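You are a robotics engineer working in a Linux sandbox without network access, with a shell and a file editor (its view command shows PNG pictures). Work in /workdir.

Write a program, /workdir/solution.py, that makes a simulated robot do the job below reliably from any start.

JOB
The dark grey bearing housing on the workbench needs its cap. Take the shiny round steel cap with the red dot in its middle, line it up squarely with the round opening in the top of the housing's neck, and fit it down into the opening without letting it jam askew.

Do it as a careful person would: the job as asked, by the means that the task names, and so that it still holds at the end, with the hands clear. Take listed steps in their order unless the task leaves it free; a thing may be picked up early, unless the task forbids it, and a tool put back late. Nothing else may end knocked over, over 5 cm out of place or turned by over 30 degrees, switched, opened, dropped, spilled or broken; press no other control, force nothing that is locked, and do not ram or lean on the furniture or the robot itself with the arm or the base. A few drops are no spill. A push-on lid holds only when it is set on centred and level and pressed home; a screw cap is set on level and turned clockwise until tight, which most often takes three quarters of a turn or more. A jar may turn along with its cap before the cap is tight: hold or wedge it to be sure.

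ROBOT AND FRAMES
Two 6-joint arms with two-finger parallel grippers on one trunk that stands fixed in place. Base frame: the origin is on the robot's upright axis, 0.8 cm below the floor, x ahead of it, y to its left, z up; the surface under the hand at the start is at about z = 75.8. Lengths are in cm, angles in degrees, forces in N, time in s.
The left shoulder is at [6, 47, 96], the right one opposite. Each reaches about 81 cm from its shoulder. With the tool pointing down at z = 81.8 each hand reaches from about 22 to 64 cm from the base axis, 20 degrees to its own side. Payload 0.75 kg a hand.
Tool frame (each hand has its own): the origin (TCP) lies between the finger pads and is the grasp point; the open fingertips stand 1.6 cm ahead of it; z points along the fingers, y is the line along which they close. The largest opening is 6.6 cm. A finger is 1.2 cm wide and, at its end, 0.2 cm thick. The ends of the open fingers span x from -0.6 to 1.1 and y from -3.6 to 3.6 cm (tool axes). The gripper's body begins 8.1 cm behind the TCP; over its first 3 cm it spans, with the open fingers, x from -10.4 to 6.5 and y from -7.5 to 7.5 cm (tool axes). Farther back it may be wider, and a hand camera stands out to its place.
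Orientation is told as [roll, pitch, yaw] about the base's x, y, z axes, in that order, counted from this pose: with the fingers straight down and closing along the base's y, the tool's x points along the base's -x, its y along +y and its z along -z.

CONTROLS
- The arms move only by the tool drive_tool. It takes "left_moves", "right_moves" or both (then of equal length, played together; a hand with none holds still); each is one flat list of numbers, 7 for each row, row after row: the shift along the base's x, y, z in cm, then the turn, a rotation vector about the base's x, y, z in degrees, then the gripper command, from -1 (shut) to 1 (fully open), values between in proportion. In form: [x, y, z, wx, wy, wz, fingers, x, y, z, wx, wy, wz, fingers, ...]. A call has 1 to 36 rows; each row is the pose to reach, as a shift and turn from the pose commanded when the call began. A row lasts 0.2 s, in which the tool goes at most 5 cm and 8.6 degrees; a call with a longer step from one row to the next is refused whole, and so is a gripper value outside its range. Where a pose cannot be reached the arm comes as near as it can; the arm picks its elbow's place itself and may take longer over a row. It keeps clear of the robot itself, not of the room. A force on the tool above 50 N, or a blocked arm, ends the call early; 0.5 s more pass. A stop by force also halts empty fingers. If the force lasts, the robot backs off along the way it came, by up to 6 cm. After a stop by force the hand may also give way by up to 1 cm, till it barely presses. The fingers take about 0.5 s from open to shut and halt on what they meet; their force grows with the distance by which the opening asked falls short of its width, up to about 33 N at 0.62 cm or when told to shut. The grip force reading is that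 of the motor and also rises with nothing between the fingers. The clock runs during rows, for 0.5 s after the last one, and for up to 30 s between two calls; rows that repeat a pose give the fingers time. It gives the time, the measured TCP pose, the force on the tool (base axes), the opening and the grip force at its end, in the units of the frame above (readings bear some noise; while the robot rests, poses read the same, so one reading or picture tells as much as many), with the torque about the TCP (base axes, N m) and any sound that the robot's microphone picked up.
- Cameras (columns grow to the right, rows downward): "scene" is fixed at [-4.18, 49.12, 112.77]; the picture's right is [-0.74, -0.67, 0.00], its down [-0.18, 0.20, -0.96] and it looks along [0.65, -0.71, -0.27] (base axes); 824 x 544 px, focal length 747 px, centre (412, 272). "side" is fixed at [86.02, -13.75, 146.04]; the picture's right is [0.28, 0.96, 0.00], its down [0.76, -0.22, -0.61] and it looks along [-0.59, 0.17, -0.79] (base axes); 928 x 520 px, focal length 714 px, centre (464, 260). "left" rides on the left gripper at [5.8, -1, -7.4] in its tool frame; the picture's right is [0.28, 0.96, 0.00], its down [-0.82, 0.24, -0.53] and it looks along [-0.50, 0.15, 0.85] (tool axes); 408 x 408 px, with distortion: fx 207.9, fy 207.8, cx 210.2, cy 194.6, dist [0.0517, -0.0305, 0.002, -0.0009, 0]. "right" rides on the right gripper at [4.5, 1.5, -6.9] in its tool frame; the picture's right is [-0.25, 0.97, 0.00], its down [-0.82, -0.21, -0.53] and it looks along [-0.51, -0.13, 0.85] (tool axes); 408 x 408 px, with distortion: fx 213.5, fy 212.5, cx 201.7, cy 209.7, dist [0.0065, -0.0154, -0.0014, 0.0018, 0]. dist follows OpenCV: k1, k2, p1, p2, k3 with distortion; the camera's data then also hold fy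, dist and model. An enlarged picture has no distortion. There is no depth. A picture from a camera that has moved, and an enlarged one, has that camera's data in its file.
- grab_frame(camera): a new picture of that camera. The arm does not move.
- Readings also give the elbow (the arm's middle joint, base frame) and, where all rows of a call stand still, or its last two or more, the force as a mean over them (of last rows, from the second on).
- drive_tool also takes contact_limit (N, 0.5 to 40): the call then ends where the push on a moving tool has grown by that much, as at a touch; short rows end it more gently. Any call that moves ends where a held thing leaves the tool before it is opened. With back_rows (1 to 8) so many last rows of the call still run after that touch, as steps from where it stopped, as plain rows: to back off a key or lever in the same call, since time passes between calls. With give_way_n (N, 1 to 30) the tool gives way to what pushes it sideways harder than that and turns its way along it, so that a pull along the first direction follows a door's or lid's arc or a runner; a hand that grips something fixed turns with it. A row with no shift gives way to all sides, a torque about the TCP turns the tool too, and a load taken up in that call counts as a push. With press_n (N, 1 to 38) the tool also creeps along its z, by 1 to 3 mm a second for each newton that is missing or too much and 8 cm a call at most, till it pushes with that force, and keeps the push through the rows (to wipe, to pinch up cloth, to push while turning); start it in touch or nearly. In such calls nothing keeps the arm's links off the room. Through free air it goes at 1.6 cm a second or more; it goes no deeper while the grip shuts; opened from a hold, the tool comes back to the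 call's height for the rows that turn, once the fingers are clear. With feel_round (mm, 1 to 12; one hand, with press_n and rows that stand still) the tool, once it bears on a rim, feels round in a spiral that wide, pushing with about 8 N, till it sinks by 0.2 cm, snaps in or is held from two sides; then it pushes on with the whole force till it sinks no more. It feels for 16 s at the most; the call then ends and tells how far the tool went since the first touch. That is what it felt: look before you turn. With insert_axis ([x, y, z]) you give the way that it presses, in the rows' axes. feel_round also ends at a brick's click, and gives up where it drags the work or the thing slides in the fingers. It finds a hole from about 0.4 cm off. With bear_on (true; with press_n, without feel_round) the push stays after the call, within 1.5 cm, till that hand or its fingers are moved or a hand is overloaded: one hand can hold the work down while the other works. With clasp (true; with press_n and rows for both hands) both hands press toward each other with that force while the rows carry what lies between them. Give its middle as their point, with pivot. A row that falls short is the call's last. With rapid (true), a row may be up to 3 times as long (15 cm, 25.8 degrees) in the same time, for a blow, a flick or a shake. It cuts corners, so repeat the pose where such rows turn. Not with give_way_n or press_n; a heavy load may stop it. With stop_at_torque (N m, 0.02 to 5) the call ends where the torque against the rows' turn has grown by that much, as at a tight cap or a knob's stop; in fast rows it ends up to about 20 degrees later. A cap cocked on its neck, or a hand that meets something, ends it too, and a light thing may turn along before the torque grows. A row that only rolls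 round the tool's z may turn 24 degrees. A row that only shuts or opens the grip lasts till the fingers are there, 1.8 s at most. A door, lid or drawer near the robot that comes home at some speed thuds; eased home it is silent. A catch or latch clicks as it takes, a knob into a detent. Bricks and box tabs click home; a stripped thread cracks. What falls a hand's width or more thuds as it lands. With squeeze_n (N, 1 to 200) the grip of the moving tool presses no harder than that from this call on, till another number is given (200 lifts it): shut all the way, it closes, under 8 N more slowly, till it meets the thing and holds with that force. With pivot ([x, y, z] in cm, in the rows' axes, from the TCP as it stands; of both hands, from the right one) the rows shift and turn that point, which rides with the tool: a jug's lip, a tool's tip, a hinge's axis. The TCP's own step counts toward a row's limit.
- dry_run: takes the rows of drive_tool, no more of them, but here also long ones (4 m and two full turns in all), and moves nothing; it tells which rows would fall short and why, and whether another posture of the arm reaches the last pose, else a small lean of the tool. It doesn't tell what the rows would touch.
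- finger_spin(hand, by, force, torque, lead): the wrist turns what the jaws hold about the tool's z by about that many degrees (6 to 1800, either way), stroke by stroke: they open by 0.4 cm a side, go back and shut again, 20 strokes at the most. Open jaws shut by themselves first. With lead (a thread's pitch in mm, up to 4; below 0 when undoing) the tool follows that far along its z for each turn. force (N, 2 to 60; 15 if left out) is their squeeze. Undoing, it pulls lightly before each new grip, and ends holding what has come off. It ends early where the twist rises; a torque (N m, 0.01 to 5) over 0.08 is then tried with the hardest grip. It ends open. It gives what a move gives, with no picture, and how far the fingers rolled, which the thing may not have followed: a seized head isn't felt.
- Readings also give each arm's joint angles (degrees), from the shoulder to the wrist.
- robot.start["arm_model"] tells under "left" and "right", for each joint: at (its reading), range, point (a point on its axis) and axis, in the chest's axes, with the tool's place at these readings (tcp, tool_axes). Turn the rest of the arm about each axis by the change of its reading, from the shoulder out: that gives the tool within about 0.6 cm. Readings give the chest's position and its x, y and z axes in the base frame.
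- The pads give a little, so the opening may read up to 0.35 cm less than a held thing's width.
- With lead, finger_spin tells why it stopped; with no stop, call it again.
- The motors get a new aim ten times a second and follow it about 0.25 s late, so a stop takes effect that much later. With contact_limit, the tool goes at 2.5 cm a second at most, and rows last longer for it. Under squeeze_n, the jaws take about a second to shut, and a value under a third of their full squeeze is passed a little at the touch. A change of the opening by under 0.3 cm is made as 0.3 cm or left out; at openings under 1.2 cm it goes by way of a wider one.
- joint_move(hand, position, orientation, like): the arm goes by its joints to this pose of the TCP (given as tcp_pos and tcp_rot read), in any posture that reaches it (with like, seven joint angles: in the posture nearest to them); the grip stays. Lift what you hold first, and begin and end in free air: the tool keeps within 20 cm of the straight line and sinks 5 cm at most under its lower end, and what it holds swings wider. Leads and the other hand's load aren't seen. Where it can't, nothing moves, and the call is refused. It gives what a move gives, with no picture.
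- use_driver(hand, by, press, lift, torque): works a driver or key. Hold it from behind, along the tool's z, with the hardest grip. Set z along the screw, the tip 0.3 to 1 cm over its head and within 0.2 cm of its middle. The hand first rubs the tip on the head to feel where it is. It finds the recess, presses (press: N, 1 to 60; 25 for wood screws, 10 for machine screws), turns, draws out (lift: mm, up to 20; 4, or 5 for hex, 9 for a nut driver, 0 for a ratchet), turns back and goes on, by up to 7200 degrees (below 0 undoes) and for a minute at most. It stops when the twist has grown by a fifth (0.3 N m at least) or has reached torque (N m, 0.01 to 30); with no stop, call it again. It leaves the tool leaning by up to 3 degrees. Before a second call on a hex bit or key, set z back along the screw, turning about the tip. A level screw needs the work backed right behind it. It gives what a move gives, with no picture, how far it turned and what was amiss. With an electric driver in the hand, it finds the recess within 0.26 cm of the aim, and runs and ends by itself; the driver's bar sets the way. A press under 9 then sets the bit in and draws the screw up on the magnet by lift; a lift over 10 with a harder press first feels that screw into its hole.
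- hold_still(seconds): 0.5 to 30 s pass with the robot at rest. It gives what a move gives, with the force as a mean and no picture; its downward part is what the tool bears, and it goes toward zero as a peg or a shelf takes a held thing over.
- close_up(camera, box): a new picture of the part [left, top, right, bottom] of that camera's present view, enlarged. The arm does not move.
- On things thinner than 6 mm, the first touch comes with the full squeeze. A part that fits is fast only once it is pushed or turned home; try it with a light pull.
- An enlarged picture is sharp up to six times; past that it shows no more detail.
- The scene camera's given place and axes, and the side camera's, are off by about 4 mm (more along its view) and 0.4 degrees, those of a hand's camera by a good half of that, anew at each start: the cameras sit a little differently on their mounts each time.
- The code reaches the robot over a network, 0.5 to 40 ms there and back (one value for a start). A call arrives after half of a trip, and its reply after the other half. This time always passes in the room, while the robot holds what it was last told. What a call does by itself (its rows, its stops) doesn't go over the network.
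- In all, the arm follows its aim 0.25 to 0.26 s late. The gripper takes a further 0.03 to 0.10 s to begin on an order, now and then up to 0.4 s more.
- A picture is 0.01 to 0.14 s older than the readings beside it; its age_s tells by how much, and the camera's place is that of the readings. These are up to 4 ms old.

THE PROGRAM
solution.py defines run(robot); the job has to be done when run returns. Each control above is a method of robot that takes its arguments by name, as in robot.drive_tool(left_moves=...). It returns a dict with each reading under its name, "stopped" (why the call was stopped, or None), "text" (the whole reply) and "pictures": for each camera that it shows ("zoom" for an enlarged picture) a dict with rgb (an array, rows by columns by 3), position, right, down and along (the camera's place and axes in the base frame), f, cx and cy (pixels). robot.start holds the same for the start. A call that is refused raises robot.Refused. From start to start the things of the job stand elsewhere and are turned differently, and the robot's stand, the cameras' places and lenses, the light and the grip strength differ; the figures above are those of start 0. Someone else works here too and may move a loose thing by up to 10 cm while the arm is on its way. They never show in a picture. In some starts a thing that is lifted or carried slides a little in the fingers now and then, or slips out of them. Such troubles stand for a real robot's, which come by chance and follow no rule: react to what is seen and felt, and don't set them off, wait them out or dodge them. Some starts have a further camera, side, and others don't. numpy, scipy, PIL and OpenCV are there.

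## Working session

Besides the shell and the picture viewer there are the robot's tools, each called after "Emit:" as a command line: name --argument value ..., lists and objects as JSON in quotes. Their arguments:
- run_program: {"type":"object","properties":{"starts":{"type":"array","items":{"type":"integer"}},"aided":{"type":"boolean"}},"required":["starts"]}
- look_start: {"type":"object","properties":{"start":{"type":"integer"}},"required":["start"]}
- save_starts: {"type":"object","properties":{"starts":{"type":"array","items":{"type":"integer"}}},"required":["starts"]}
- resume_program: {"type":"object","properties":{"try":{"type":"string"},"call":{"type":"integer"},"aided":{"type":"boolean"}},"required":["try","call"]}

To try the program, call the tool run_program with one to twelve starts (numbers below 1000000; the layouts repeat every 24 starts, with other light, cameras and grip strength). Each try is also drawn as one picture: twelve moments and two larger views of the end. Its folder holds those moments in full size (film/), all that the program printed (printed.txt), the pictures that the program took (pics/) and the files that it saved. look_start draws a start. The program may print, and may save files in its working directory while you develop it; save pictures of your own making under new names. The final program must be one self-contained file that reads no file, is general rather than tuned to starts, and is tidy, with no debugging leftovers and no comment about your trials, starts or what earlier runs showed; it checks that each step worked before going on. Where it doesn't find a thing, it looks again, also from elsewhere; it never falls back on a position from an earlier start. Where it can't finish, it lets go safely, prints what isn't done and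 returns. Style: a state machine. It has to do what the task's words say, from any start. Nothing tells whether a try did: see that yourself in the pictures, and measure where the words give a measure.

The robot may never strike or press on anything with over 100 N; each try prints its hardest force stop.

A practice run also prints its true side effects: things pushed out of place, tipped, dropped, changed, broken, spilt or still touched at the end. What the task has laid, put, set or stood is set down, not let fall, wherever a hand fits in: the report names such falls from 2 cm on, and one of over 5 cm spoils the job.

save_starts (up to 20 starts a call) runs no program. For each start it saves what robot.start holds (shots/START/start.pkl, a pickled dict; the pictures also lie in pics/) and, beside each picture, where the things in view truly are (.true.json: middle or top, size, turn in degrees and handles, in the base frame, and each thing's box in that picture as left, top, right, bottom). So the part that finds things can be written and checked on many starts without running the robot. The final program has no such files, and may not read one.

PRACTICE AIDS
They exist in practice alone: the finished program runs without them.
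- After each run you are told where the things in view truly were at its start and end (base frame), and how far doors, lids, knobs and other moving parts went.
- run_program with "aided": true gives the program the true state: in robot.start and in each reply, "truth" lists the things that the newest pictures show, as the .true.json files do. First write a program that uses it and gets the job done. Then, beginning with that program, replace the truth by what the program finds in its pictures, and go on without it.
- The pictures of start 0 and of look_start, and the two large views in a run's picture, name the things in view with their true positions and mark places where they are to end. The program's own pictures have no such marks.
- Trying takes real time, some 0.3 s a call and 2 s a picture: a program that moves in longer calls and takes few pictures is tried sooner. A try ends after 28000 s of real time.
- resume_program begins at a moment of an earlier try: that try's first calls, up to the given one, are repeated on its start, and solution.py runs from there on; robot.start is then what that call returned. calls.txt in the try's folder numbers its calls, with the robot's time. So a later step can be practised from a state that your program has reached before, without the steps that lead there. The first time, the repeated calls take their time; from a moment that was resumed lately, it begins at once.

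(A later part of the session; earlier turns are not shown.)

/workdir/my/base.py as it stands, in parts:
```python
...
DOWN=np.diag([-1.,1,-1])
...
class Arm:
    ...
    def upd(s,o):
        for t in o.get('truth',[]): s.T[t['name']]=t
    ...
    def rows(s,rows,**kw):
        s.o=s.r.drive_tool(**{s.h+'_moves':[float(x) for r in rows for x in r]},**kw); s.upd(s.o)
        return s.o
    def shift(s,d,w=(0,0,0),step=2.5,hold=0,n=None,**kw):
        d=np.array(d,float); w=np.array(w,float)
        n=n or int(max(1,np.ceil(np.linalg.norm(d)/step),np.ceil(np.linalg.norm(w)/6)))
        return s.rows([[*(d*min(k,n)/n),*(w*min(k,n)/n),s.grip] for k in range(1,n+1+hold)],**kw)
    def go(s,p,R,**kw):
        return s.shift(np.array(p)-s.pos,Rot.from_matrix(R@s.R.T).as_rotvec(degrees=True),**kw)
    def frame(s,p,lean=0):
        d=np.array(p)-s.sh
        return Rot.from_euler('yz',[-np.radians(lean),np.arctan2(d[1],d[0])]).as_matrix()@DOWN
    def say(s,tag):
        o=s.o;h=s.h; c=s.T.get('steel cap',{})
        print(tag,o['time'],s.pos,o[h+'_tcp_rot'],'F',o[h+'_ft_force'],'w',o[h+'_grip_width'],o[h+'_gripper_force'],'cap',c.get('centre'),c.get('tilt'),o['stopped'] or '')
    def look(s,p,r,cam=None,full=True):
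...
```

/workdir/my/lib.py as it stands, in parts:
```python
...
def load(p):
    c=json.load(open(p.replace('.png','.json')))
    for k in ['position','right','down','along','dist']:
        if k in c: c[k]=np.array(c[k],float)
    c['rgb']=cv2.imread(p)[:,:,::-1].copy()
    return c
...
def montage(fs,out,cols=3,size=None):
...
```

```bash
cd /workdir/runs/005_start10; head -22 printed.txt | cut -c1-90; ls pics | grep png | tr '\n' ' '; cd /workdir/my; python3 -c "
from lib import *
fs=sorted(glob.glob('../runs/005_start10/pics/*zoom.png'))
montage(fs[:11]+fs[-5:],'a.jpg',cols=4,size=(408,408))"
```

```text
ho 4.9 [40.62 22.77 94.08] [0.0, -9.5, -35.0] F [-10.7, 8.6, -0.8] w 6.59 0.0 cap [44.4, 3
ho 5.6 [41.05 22.15 94.14] [-0.3, -10.0, -35.2] F [-10.8, 7.6, -0.5] w 6.59 0.1 cap [44.4,
ho 6.8 [41.29 21.85 88.84] [-0.2, -10.9, -35.4] F [3.3, -1.1, 5.2] w 6.59 0.0 cap [44.4, 3
ho 7.5 [40.98 22.19 88.11] [0.2, -10.2, -35.5] F [1.7, -0.9, 5.0] w 6.59 0.1 cap [44.4, 3.
cap 9.7 [44.28  3.69 89.35] [0.1, -9.3, -48.4] F [-16.1, 19.0, -3.4] w 6.59 0.1 cap [44.4,
cap 10.4 [44.29  3.28 90.04] [-0.1, -9.6, -49.1] F [-16.5, 19.2, -4.3] w 6.59 0.1 cap [44.
cap 11.6 [44.19  3.15 83.73] [-0.1, -10.7, -49.0] F [3.0, -3.5, 5.8] w 6.59 0.0 cap [44.4,
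cap 12.3 [44.14  3.21 83.17] [0.0, -10.3, -49.1] F [1.9, -2.7, 4.2] w 6.59 0.1 cap [44.4, 
cap 13.3 [44.14  3.34 79.68] [0.2, -10.0, -48.8] F [3.1, -3.3, 5.2] w 6.59 0.0 cap [44.4, 
cap 14.1 [44.08  3.43 79.41] [-0.1, -9.6, -48.8] F [-10.3, 9.8, 3.2] w 6.59 0.1 cap [44.4,
down 14.8 [44.04  3.53 79.13] [-0.1, -9.3, -48.8] F [-12.1, 11.5, 3.1] w 6.59 0.0 cap [44.
down 15.6 [44.02  3.53 78.87] [-0.1, -9.2, -48.8] F [-6.1, 6.5, 4.5] w 6.59 0.1 cap [44.4,
down 16.3 [44.09  3.49 78.71] [-0.1, -9.3, -48.8] F [-3.4, 3.1, 3.9] w 6.59 0.0 cap [44.4,
down 17.0 [44.04  3.54 78.32] [-0.1, -9.1, -48.8] F [-7.1, 7.5, 5.4] w 6.59 0.1 cap [44.4,
down 17.7 [44.07  3.47 78.14] [-0.1, -9.3, -48.8] F [-1.5, 0.6, 4.4] w 6.59 0.1 cap [44.4,
down 18.5 [44.08  3.47 77.75] [-0.1, -9.2, -48.8] F [-2.5, 2.6, 4.1] w 6.59 0.0 cap [44.4,
down 19.2 [44.08  3.49 77.48] [-0.1, -9.2, -48.8] F [-3.8, 2.6, 4.8] w 6.59 0.1 cap [44.4,
down 19.9 [44.12  3.38 77.3 ] [-0.1, -9.5, -48.8] F [0.6, -0.5, 5.8] w 6.59 0.1 cap [44.4,
down 20.7 [44.1   3.44 77.07] [-0.1, -9.3, -48.8] F [-2.1, 1.6, 5.9] w 6.59 0.2 cap [44.4,
down 21.4 [44.12  3.42 77.07] [-0.2, -9.4, -48.5] F [-1.0, -0.7, 8.5] w 6.59 0.0 cap [44.4
down 22.1 [44.14  3.42 77.06] [-0.2, -9.5, -48.3] F [-4.9, 4.8, 12.8] w 6.59 0.1 cap [44.4
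down 22.8 [44.15  3.41 77.06] [-0.2, -9.5, -48.2] F [-7.6, 7.8, 16.5] w 6.59 0.0 cap [44.4
000_left.png 000_right.png 000_scene.png 000_side.png 005_left.png 006_zoom.png 009_left.png 010_zoom.png 013_left.png 014_zoom.png 018_left.png 019_zoom.png 022_left.png 023_zoom.png 038_left.png 039_zoom.png 056_left.png 057_zoom.png 059_left.png 060_zoom.png 062_left.png 063_zoom.png 066_left.png 067_zoom.png 069_left.png 070_zoom.png 072_left.png 073_zoom.png 075_left.png 076_zoom.png 078_left.png 079_zoom.png 081_left.png 082_zoom.png 083_zoom.png 084_zoom.png 
```

View /workdir/my/a.jpg

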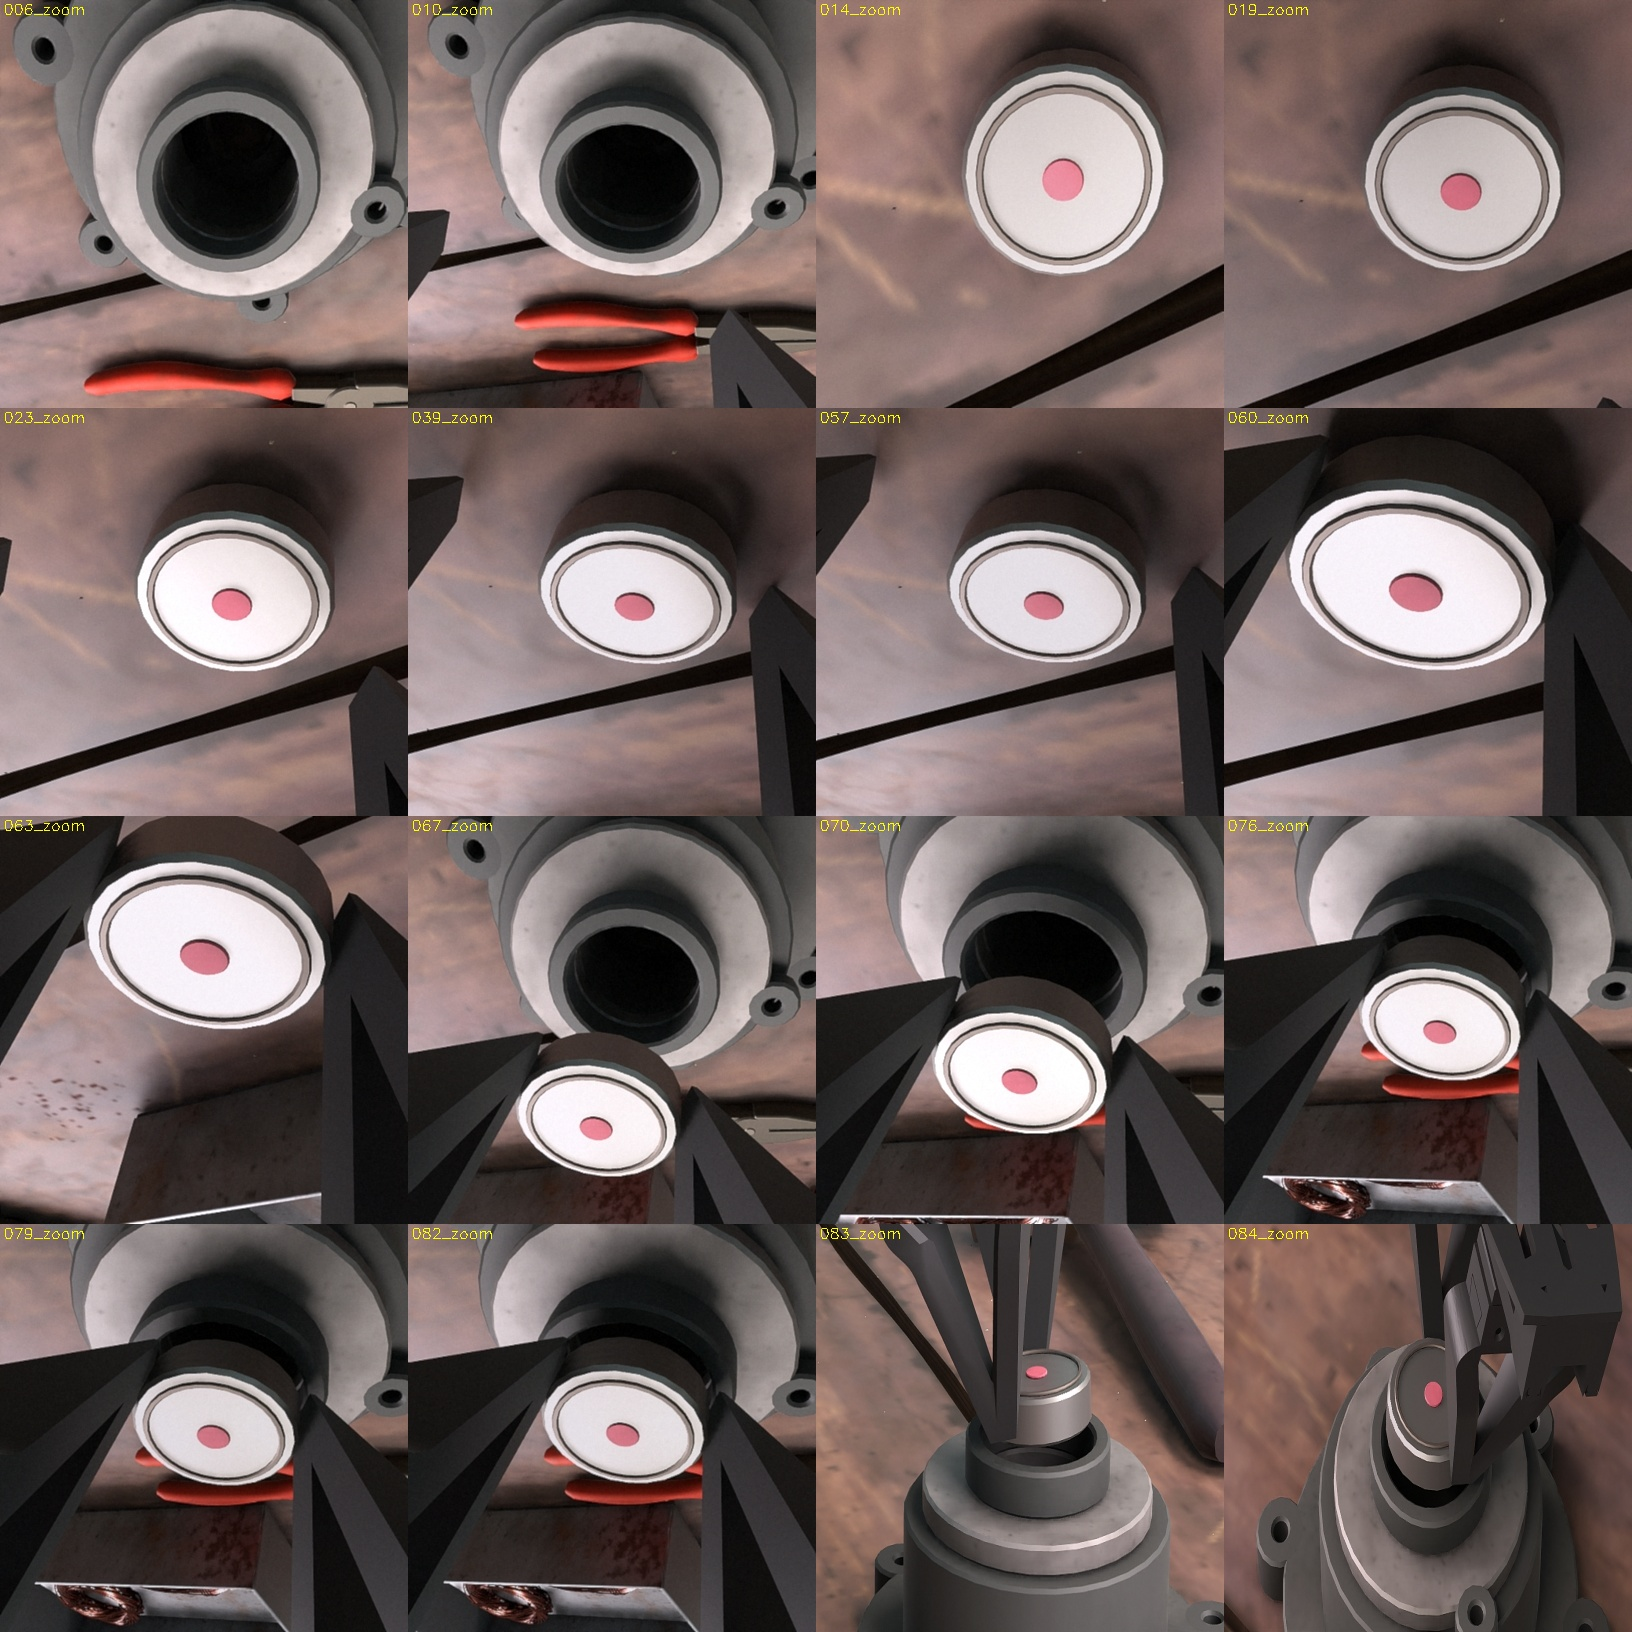

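```bash
cd /workdir; cat my/base.py > solution.py; cat >> solution.py <<'EOF'
def run(robot):
    L=Arm(robot,'left'); Z=np.array([0,0,1.])
    L.upd(robot.grab_frame(camera='side'))
    cap=np.array(L.T['steel cap']['centre'])+[0,0,.6]; ho=np.array(L.T['bearing housing']['centre'])+[0,0,3.6]
    def see(): L.upd(robot.grab_frame(camera='left'))
    L.say('s')
    L.grip=-1; L.shift([0,0,0],hold=4); L.say('shut'); L.look(cap,3)
    L.shift([0,0,10]); see(); L.say('lift')
    R=L.frame(ho,6)
    off=np.array(L.T['steel cap']['centre'])-L.pos
    L.go(ho+2.5*Z-off,R); see(); L.say('over')
    for h in [2,1.5,1.1,1,.9,.8,.7,.7,.5,.3,.1,0,-.1]:
        L.shift(ho+h*Z-L.T['steel cap']['centre']); see(); L.say('servo')
    L.look(ho,5); L.look(ho,5,'scene')
    for g in [.25,.4,1]:
        L.grip=g; L.shift([0,0,0],hold=3); L.look(ho,5); L.look(ho,5,'scene'); L.say('open')
    L.shift([0,0,10]); L.look(ho,5);L.look(ho,5,'side'); L.say('up')
EOF
```

```text
(no output)
```

Emit:
resume_program --try "005_start10" --call 29 --aided true

```text
start 10: the program crashed; ended at 35 s after 36 calls; force stops 0; side effects: bearing housing is still touched; cap silver is still touched; picture: runs/006_start10/film.png
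truly, at the start (base frame, cm): steel cap middle [44.4, 3.1, 76.0], turned 94.0 degrees; bearing housing bore top [41.2, 22.1, 77.0], turned 90.0 degrees; bearing housing middle [41.2, 22.1, 79.0], turned 90.0 degrees; combination pliers middle [54.0, 20.6, 76.1], turned 87.0 degrees; combination pliers handle middle [55.8, 20.6, 76.1], turned to 0.0 degrees (shut 0.0, open 32.0); bent washer middle [60.7, 41.0, 75.6], turned 146.0 degrees; steel hammer middle [55.0, 47.5, 76.9], turned 87.0 degrees; bent washer's raised half middle [61.8, 40.2, 75.6], turned to 0.0 degrees (shut 0.0, open 30.0); tied copper hank middle [67.1, 9.4, 76.8], turned 105.0 degrees; tied copper hank middle [67.0, 31.6, 76.4], turned 114.0 degrees; copper scrap tray middle [72.6, 3.2, 78.4], turned 95.0 degrees; long screwdriver middle [57.0, -28.1, 76.4], turned 116.0 degrees
truly, at the end (base frame, cm): steel cap middle [41.6, 21.9, 83.0], turned 110.0 degrees; bearing housing middle [41.6, 21.9, 79.0], turned 89.0 degrees; combination pliers middle [54.0, 20.6, 76.1], turned 87.0 degrees; combination pliers handle middle [55.8, 20.6, 76.1], turned to 0.0 degrees (shut 0.0, open 32.0); bent washer middle [60.7, 41.0, 75.6], turned 146.0 degrees; tied copper hank middle [67.0, 31.6, 76.4], turned 114.0 degrees; bent washer's raised half middle [61.8, 40.2, 75.6], turned to 0.0 degrees (shut 0.0, open 30.0); tied copper hank middle [67.1, 9.4, 76.8], turned 105.0 degrees; steel hammer middle [55.0, 47.5, 76.9], turned 87.0 degrees; copper scrap tray middle [72.6, 3.2, 78.4], turned 95.0 degrees; long screwdriver middle [57.0, -28.1, 76.4], turned 116.0 degrees
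truly, parts that move: combination pliers handle turns from 0 (shut) to 32 (open) degrees: 0 at the start, 0 to 0 on the way, 0 at the end; bent washer's raised half turns from 0 (shut) to 30 (open) degrees: 0 at the start, 0 to 0 on the way, 0 at the end
s 19.9 [44.14  3.42 77.32] [-0.1, -9.5, -48.8] F [0.7, -0.4, 5.0] w 6.59 0.0 cap [44.4, 3.1, 76.0] 0 
shut 21.7 [44.2   3.36 77.21] [-0.1, -9.7, -48.8] F [6.0, -6.4, 4.9] w 3.82 23.7 cap [44.0, 2.6, 76.0] 0 
lift 23.1 [43.82  3.77 84.37] [-0.1, -7.1, -48.8] F [-0.9, 0.9, -8.7] w 3.82 23.6 cap [43.6, 3.0, 83.2] 2 
over 25.2 [41.82 22.45 88.02] [0.0, -6.8, -35.5] F [12.8, -10.6, -1.8] w 3.82 23.7 cap [41.8, 21.9, 86.8] 3 
servo 26.0 [41.35 22.67 86.78] [0.0, -7.9, -35.0] F [7.3, -3.5, 2.3] w 3.82 23.9 cap [41.4, 22.1, 85.6] 2 
servo 26.8 [41.18 22.64 85.87] [0.1, -8.7, -34.9] F [3.4, -0.8, 6.4] w 3.82 23.9 cap [41.2, 22.0, 84.6] 1 
servo 27.5 [41.08 22.69 84.93] [0.1, -8.7, -34.9] F [2.8, -1.7, 5.8] w 3.82 23.9 cap [41.1, 22.1, 83.7] 1 
servo 28.3 [41.11 22.68 84.74] [0.1, -8.7, -34.9] F [3.0, -0.9, 6.3] w 3.82 23.9 cap [41.2, 22.1, 83.5] 1 
servo 29.0 [41.11 22.68 84.74] [0.1, -8.7, -34.9] F [3.5, -1.9, 4.4] w 3.82 24.2 cap [41.2, 22.1, 83.5] 1 
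servo 29.8 [41.07 22.69 84.63] [0.1, -8.6, -34.9] F [-0.5, -1.1, 5.2] w 3.82 24.2 cap [41.1, 22.1, 83.4] 1 
servo 30.5 [41.06 22.7  84.51] [0.1, -8.5, -34.9] F [-1.8, 1.0, 4.6] w 3.82 24.5 cap [41.1, 22.1, 83.3] 1 
servo 31.3 [41.07 22.71 84.37] [0.1, -8.4, -35.0] F [-4.5, 1.4, 4.8] w 3.82 24.2 cap [41.1, 22.1, 83.1] 1 
servo 32.0 [41.09 22.75 84.32] [0.1, -8.3, -35.0] F [-8.2, 5.3, 2.6] w 3.82 24.0 cap [41.1, 22.1, 83.1] 1 
servo 32.8 [41.09 22.79 84.23] [0.1, -8.2, -35.0] F [-12.2, 5.8, 6.7] w 3.82 25.0 cap [41.1, 22.2, 83.0] 1 
servo 33.6 [41.11 22.79 84.23] [0.1, -8.2, -34.9] F [-17.4, 9.6, 10.3] w 3.82 23.5 cap [41.1, 22.2, 83.0] 1 
servo 34.3 [41.25 22.71 84.24] [0.2, -8.4, -34.8] F [-17.4, 11.9, 17.6] w 3.82 23.9 cap [41.3, 22.1, 83.0] 1 
servo 35.0 [41.58 22.57 84.24] [0.2, -9.2, -34.8] F [-15.2, 10.4, 22.7] w 3.82 23.5 cap [41.6, 21.9, 83.0] 0 
Traceback (most recent call last):
  File "solution.py", line 58, in run
    L.look(ho,5); L.look(ho,5,'scene')
                  ~~~~~~^^^^^^^^^^^^^^
  File "solution.py", line 41, in look
    else: c=s.r.start['pictures'][cam]
            ~~~~~~~~~~~~~~~~~~~~~^^^^^
KeyError: 'scene'
```

```bash
cd /workdir; tail -14 runs/006_start10/calls.txt | tr '\n' ';'; sed -i "s/else: c=s.r.start\['pictures'\]\[cam\]/else:\n            if cam not in s.r.start['pictures']: s.r.start['pictures'][cam]=s.r.grab_frame(camera=cam)['pictures'][cam]\n            c=s.r.start['pictures'][cam]/" my/base.py;  cat my/base.py > solution.py; cat >> solution.py <<'EOF'
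def run(robot):
    L=Arm(robot,'left'); Z=np.array([0,0,1.])
    L.upd(robot.grab_frame(camera='side'))
    ho=np.array(L.T['bearing housing']['centre'])+[0,0,3.6]
    L.say('s')
    L.look(ho,5); L.look(ho,5,'scene')
    for g in [.3,1]:
        L.grip=g; L.shift([0,0,0],hold=3); L.look(ho,5); L.look(ho,5,'scene'); L.say('open')
    L.shift([0,0,10]); L.shift([4,-3,0]); L.look(ho,5);L.look(ho,5,'side'); L.say('up')
EOF
```

```text
52 31.3 s drive_tool;53 31.3 s grab_frame;54 32.0 s drive_tool;55 32.1 s grab_frame;56 32.8 s drive_tool;57 32.8 s grab_frame;58 33.6 s drive_tool;59 33.6 s grab_frame;60 34.3 s drive_tool;61 34.3 s grab_frame;62 35.0 s drive_tool;63 35.1 s grab_frame;64 35.1 s grab_frame;65 35.1 s close_up;
```

Emit:
resume_program --try "006_start10" --call 56 --aided true

```text
start 10: the program ran to its end; ended at 38 s after 19 calls; force stops 0; side effects: none; picture: runs/007_start10/film.png
truly, at the start (base frame, cm): steel cap middle [44.4, 3.1, 76.0], turned 94.0 degrees; bearing housing bore top [41.2, 22.1, 77.0], turned 90.0 degrees; bearing housing middle [41.2, 22.1, 79.0], turned 90.0 degrees; combination pliers middle [54.0, 20.6, 76.1], turned 87.0 degrees; combination pliers handle middle [55.8, 20.6, 76.1], turned to 0.0 degrees (shut 0.0, open 32.0); bent washer middle [60.7, 41.0, 75.6], turned 146.0 degrees; steel hammer middle [55.0, 47.5, 76.9], turned 87.0 degrees; bent washer's raised half middle [61.8, 40.2, 75.6], turned to 0.0 degrees (shut 0.0, open 30.0); tied copper hank middle [67.1, 9.4, 76.8], turned 105.0 degrees; tied copper hank middle [67.0, 31.6, 76.4], turned 114.0 degrees; copper scrap tray middle [72.6, 3.2, 78.4], turned 95.0 degrees; long screwdriver middle [57.0, -28.1, 76.4], turned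 116.0 degrees
truly, at the end (base frame, cm): steel cap middle [41.2, 22.1, 77.6], turned 111.0 degrees; bearing housing bore top [41.2, 22.1, 77.0], turned 90.0 degrees; bearing housing middle [41.2, 22.1, 79.0], turned 90.0 degrees; combination pliers middle [54.0, 20.6, 76.1], turned 87.0 degrees; combination pliers handle middle [55.8, 20.6, 76.1], turned to 0.0 degrees (shut 0.0, open 32.0); tied copper hank middle [67.1, 9.4, 76.8], turned 105.0 degrees; tied copper hank middle [67.0, 31.6, 76.4], turned 114.0 degrees; bent washer middle [60.7, 41.0, 75.6], turned 146.0 degrees; bent washer's raised half middle [61.8, 40.2, 75.6], turned to 0.0 degrees (shut 0.0, open 30.0); copper scrap tray middle [72.6, 3.2, 78.4], turned 95.0 degrees; long screwdriver middle [57.0, -28.1, 76.4], turned 116.0 degrees; steel hammer middle [55.0, 47.5, 76.9], turned 87.0 degrees; tied copper hank middle [77.2, -4.1, 76.8], turned 170.0 degrees; long steel drift middle [84.7, 2.3, 81.8], turned 95.0 degrees
truly, parts that move: combination pliers handle turns from 0 (shut) to 32 (open) degrees: 0 at the start, 0 to 0 on the way, 0 at the end; bent washer's raised half turns from 0 (shut) to 30 (open) degrees: 0 at the start, 0 to 0 on the way, 0 at the end
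s 32.8 [41.1  22.79 84.26] [0.1, -8.2, -35.0] F [-11.9, 6.7, 6.3] w 3.82 23.9 cap [41.1, 22.2, 83.0] 1 
open 34.3 [41.14 22.78 84.27] [-0.1, -8.3, -34.8] F [-9.3, 4.9, 7.5] w 4.32 0.1 cap [41.2, 22.1, 77.6] 0 
open 35.9 [41.25 22.81 84.15] [-0.1, -8.4, -35.0] F [-7.6, 3.7, 4.5] w 6.59 0.1 cap [41.2, 22.1, 77.6] 0 
up 38.2 [45.43 19.86 93.88] [0.0, -8.3, -34.9] F [-11.7, 10.3, -2.6] w 6.59 0.1 cap [41.2, 22.1, 77.6] 0
```

```bash
cd /workdir/my; python3 -c "
from lib import *
fs=sorted(glob.glob('../runs/007_start10/pics/*zoom.png'))
montage(fs[0::2]+fs[1::2],'a.jpg',cols=4,size=(408,340))"
```

```text
(no output)
```

View /workdir/my/a.jpg

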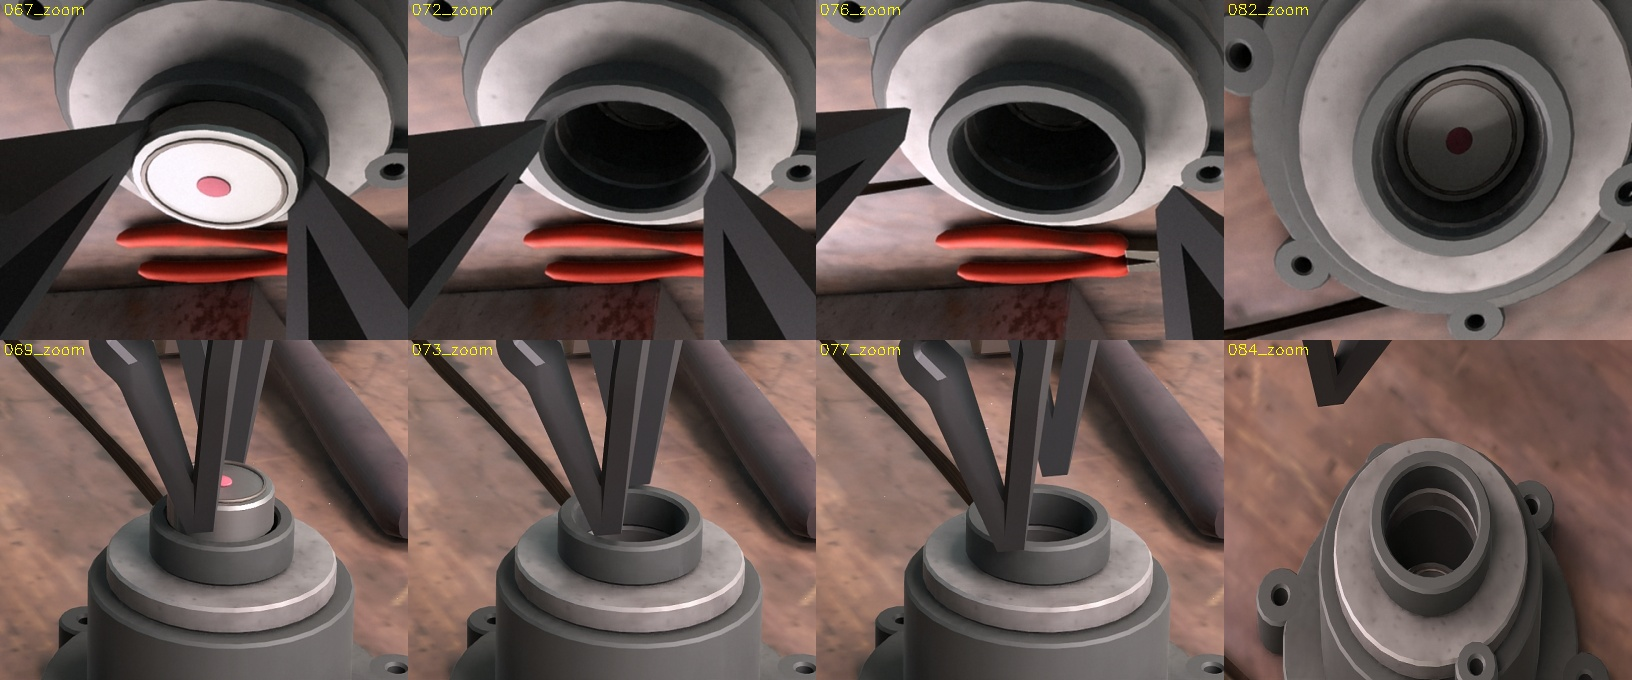

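```bash
cd /workdir; cat >> my/base.py <<'EOF'
class Kin:
    J=[0,1,3,4,5,6]
    def __init__(s,start,h):
        m=start['arm_model'][h]; o=np.array(start['chest position'])
        s.q0=np.radians(m['at'])[s.J]; s.p=np.array(m['point'])[s.J]+o; a=np.array(m['axis'])[s.J]; s.a=a/np.linalg.norm(a,axis=1)[:,None]
        s.t=np.array(m['tcp'])+o; s.R=Rot.from_matrix(np.array(m['tool_axes']).T).as_matrix()
    def fk(s,q):
        R=np.eye(3); t=np.zeros(3); A=[];P=[]
        for p,a,d in zip(s.p,s.a,q-s.q0):
            A.append(R@a);P.append(R@p+t)
            r=Rot.from_rotvec(a*d).as_matrix(); t=t+R@(p-r@p); R=R@r
        x=R@s.t+t; A=np.array(A)
        return x,R@s.R,np.vstack([np.cross(A,x-np.array(P)).T,A.T])
    def ik(s,x,R,q):
        q=q.copy()
        for i in range(30):
            a,B,J=s.fk(q); e=np.r_[x-a,Rot.from_matrix(R@B.T).as_rotvec()]
            d=np.linalg.lstsq(J,e,rcond=None)[0]; q+=d*min(1,.3/max(1e-9,abs(d).max()))
            if abs(d).max()<1e-7: break
        return q
EOF
cat my/base.py > solution.py; cat >> solution.py <<'EOF'
def run(robot):
    L=Arm(robot,'left'); Rr=Arm(robot,'right'); K=Kin(robot.start,'left')
    Rr.go([30,-30,102],DOWN)
    qc=K.q0.copy(); log=[]
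    def goq(q,n=1,hold=0,tag=''):
        nonlocal qc
        x0,R0,_=K.fk(qc); rows=[]
        for k in range(1,n+1+hold):
            x,R,_=K.fk(qc+(q-qc)*min(k,n)/n); rows.append([*(x-x0),*Rot.from_matrix(R@R0.T).as_rotvec(degrees=True),1])
        o=L.rows(rows); qc=q.copy()
        log.append((tag,q.copy(),{k:v for k,v in o.items() if k not in('pictures',)}))
    for p in [[44,4,94],[38,15,94]]:
        q=K.ik(np.array(p,float),L.frame(p,10),qc); goq(q,12,tag='go')
        for j in range(6):
            st=[.3,.3,.4,1,1,1][j]
            for k in list(range(1,7))+list(range(5,-7,-1))+list(range(-5,1)):
                d=np.zeros(6); d[j]=np.radians(st*k); goq(q+d,tag=j)
    pickle.dump((robot.start['arm_model'],robot.start['chest position'],log),open('log.pkl','wb'))
EOF
```

```text
(no output)
```

Emit:
run_program --starts '[10]' --aided true

```text
start 10: the program ran to its end; ended at 221 s after 291 calls; force stops 0; side effects: none; picture: runs/008_start10/film.png
truly, at the start (base frame, cm): steel cap middle [44.4, 3.1, 76.0], turned 94.0 degrees; bearing housing bore top [41.2, 22.1, 77.0], turned 90.0 degrees; bearing housing middle [41.2, 22.1, 79.0], turned 90.0 degrees; combination pliers middle [54.0, 20.6, 76.1], turned 87.0 degrees; combination pliers handle middle [55.8, 20.6, 76.1], turned to 0.0 degrees (shut 0.0, open 32.0); bent washer middle [60.7, 41.0, 75.6], turned 146.0 degrees; steel hammer middle [55.0, 47.5, 76.9], turned 87.0 degrees; bent washer's raised half middle [61.8, 40.2, 75.6], turned to 0.0 degrees (shut 0.0, open 30.0); tied copper hank middle [67.1, 9.4, 76.8], turned 105.0 degrees; tied copper hank middle [67.0, 31.6, 76.4], turned 114.0 degrees; copper scrap tray middle [72.6, 3.2, 78.4], turned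 95.0 degrees; long screwdriver middle [57.0, -28.1, 76.4], turned 116.0 degrees
truly, at the end (base frame, cm): steel cap middle [44.4, 3.1, 76.0], turned 94.0 degrees; bearing housing bore top [41.2, 22.1, 77.0], turned 90.0 degrees; bearing housing middle [41.2, 22.1, 79.0], turned 90.0 degrees; combination pliers middle [54.0, 20.6, 76.1], turned 87.0 degrees; combination pliers handle middle [55.8, 20.6, 76.1], turned to 0.0 degrees (shut 0.0, open 32.0); tied copper hank middle [67.1, 9.4, 76.8], turned 105.0 degrees; tied copper hank middle [67.0, 31.6, 76.4], turned 114.0 degrees; bent washer middle [60.7, 41.0, 75.6], turned 146.0 degrees; bent washer's raised half middle [61.8, 40.2, 75.6], turned to 0.0 degrees (shut 0.0, open 30.0); long screwdriver middle [57.0, -28.1, 76.4], turned 116.0 degrees; copper scrap tray middle [72.6, 3.2, 78.4], turned 95.0 degrees
truly, parts that move: combination pliers handle turns from 0 (shut) to 32 (open) degrees: 0 at the start, 0 to 0 on the way, 0 at the end; bent washer's raised half turns from 0 (shut) to 30 (open) degrees: 0 at the start, 0 to 0 on the way, 0 at the end
```

```bash
cd /workdir/my; cat > t2.py <<'EOF'
from base import *
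import sys,matplotlib; matplotlib.use('Agg'); import matplotlib.pyplot as plt
m,c,log=pickle.load(open(sys.argv[1],'rb'))
K=Kin({'arm_model':m,'chest position':c},'left')
Q=[];C=[];T=[];E=[]
for tag,q,o in log:
    qr=np.radians(o['left_joint angles'])[K.J]
    R=Rot.from_euler('xyz',o['left_tcp_rot'],degrees=True).as_matrix()@DOWN
    x,_,J=K.fk(qr); E.append(x-o['left_tcp_pos'])
    J=J.copy(); J[:3]/=100
    T.append(J.T@np.r_[o['left_ft_force'],o['left_wrist_torque']])
    Q.append(np.degrees(qr)); C.append(np.degrees(q))
Q,C,T,E=map(np.array,(Q,C,T,E)); print(E.mean(0),E.std(0))
f,ax=plt.subplots(6,2,figsize=(16,12))
for j in range(6):
    b=np.where(np.arange(len(Q))<len(Q)//2,C[0,j],C[len(Q)//2,j])
    ax[j,0].plot(C[:,j]-b,'.-');ax[j,0].plot(Q[:,j]-b,'.-'); ax[j,1].plot(Q[:,j]-C[:,j],T[:,j],'.-',lw=.3); ax[j,0].grid(); ax[j,1].grid()
plt.tight_layout(); plt.savefig('a.jpg',dpi=90)
print(C[0],C[-1])
EOF
python3 t2.py ../runs/008_start10/log.pkl
```

```text
Traceback (most recent call last):
  File "/workdir/my/t2.py", line 2, in <module>
    import sys,matplotlib; matplotlib.use('Agg'); import matplotlib.pyplot as plt
    ^^^^^^^^^^^^^^^^^^^^^
ModuleNotFoundError: No module named 'matplotlib'
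```

View /workdir/my/a.jpg

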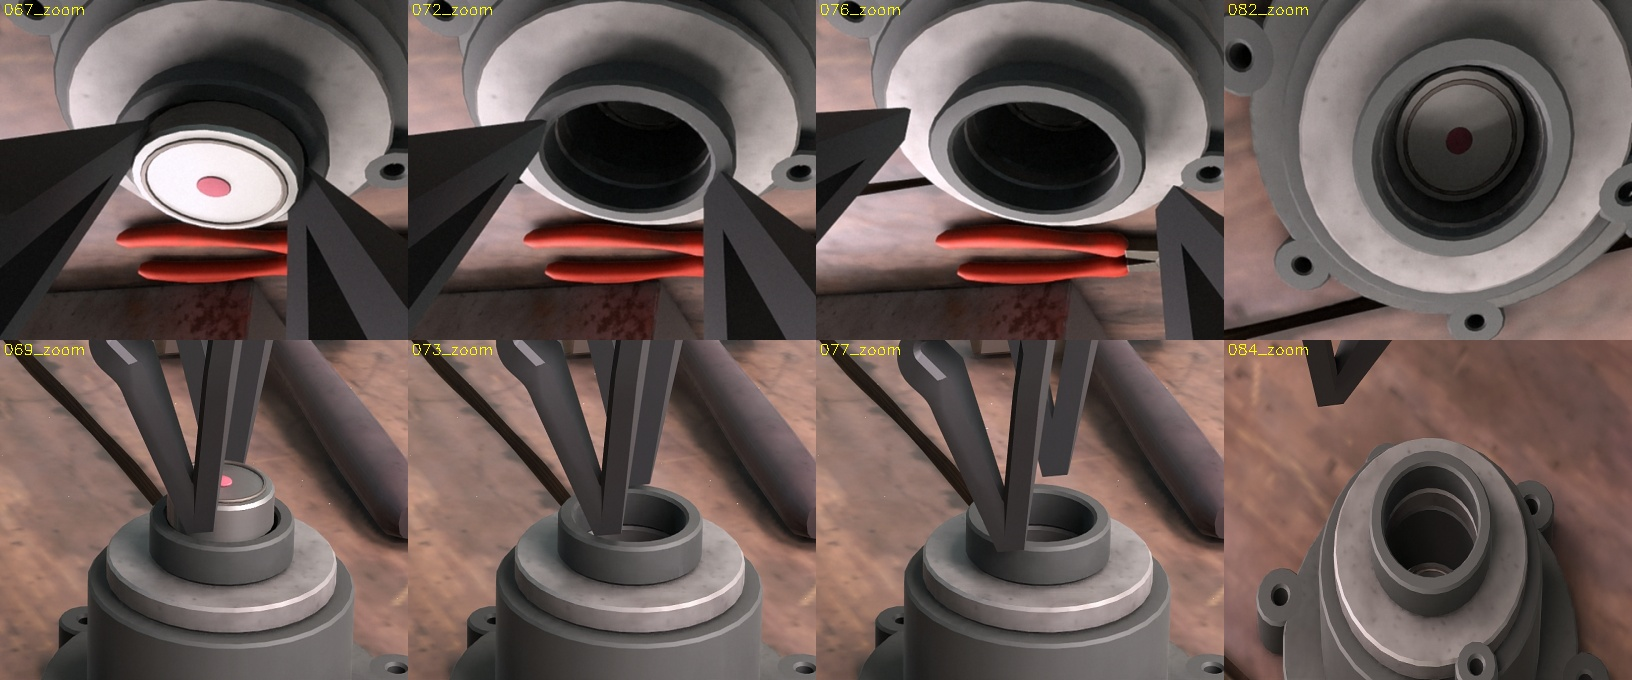

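```bash
cd /workdir/my; cat >> lib.py <<'EOF'
def plot(series,size=(700,170),line=True):
    W,H=size; m=np.full((H,W,3),255,np.uint8)
    xs=np.concatenate([s[0] for s in series]); ys=np.concatenate([s[1] for s in series])
    x0,x1,y0,y1=xs.min(),xs.max()+1e-9,ys.min(),ys.max()+1e-9
    f=lambda x,y:np.c_[(np.asarray(x)-x0)/(x1-x0)*(W-50)+45,H-15-(np.asarray(y)-y0)/(y1-y0)*(H-22)].astype(np.int32)
    cv2.polylines(m,[f([x0,x1],[0,0]),f([0,0],[y0,y1])],False,(200,200,200))
    for s,c in zip(series,[(200,80,0),(0,0,230),(0,150,0),(150,0,150)]):
        p=f(*s)
        if line: cv2.polylines(m,[p],False,c,1,cv2.LINE_AA)
        for q in p: cv2.circle(m,tuple(int(v) for v in q),1,c,-1)
    for t,p in [(y1,(0,12)),(y0,(0,H-16)),(x0,(45,H-2)),(x1,(W-45,H-2))]: cv2.putText(m,'%.2f'%t,p,0,.4,(0,0,0))
    return m
EOF
python3 - <<'EOF'
s=open('t2.py').read()
s=s.replace("import sys,matplotlib; matplotlib.use('Agg'); import matplotlib.pyplot as plt","import sys,cv2; from lib import plot")
i=s.index('f,ax=')
s=s[:i]+'''rows=[]
for j in range(6):
    n=np.arange(len(Q)); b=np.where(n<len(Q)//2,C[0,j],C[len(Q)//2,j])
    rows.append(np.hstack([plot([(n,C[:,j]-b),(n,Q[:,j]-b)],(1100,170)),plot([(Q[:,j]-C[:,j],T[:,j])],(350,170),False)]))
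cv2.imwrite('a.jpg',np.vstack(rows)); print(C[0],C[-1])
'''
open('t2.py','w').write(s)
EOF
python3 t2.py ../runs/008_start10/log.pkl
```

```text
[ 0.01 -0.02 -0.02] [0.02 0.02 0.03]
[48.52 40.28 52.3   0.01 77.47 -0.06] [44.98 14.81 94.25  0.01 60.99 -0.07]
```

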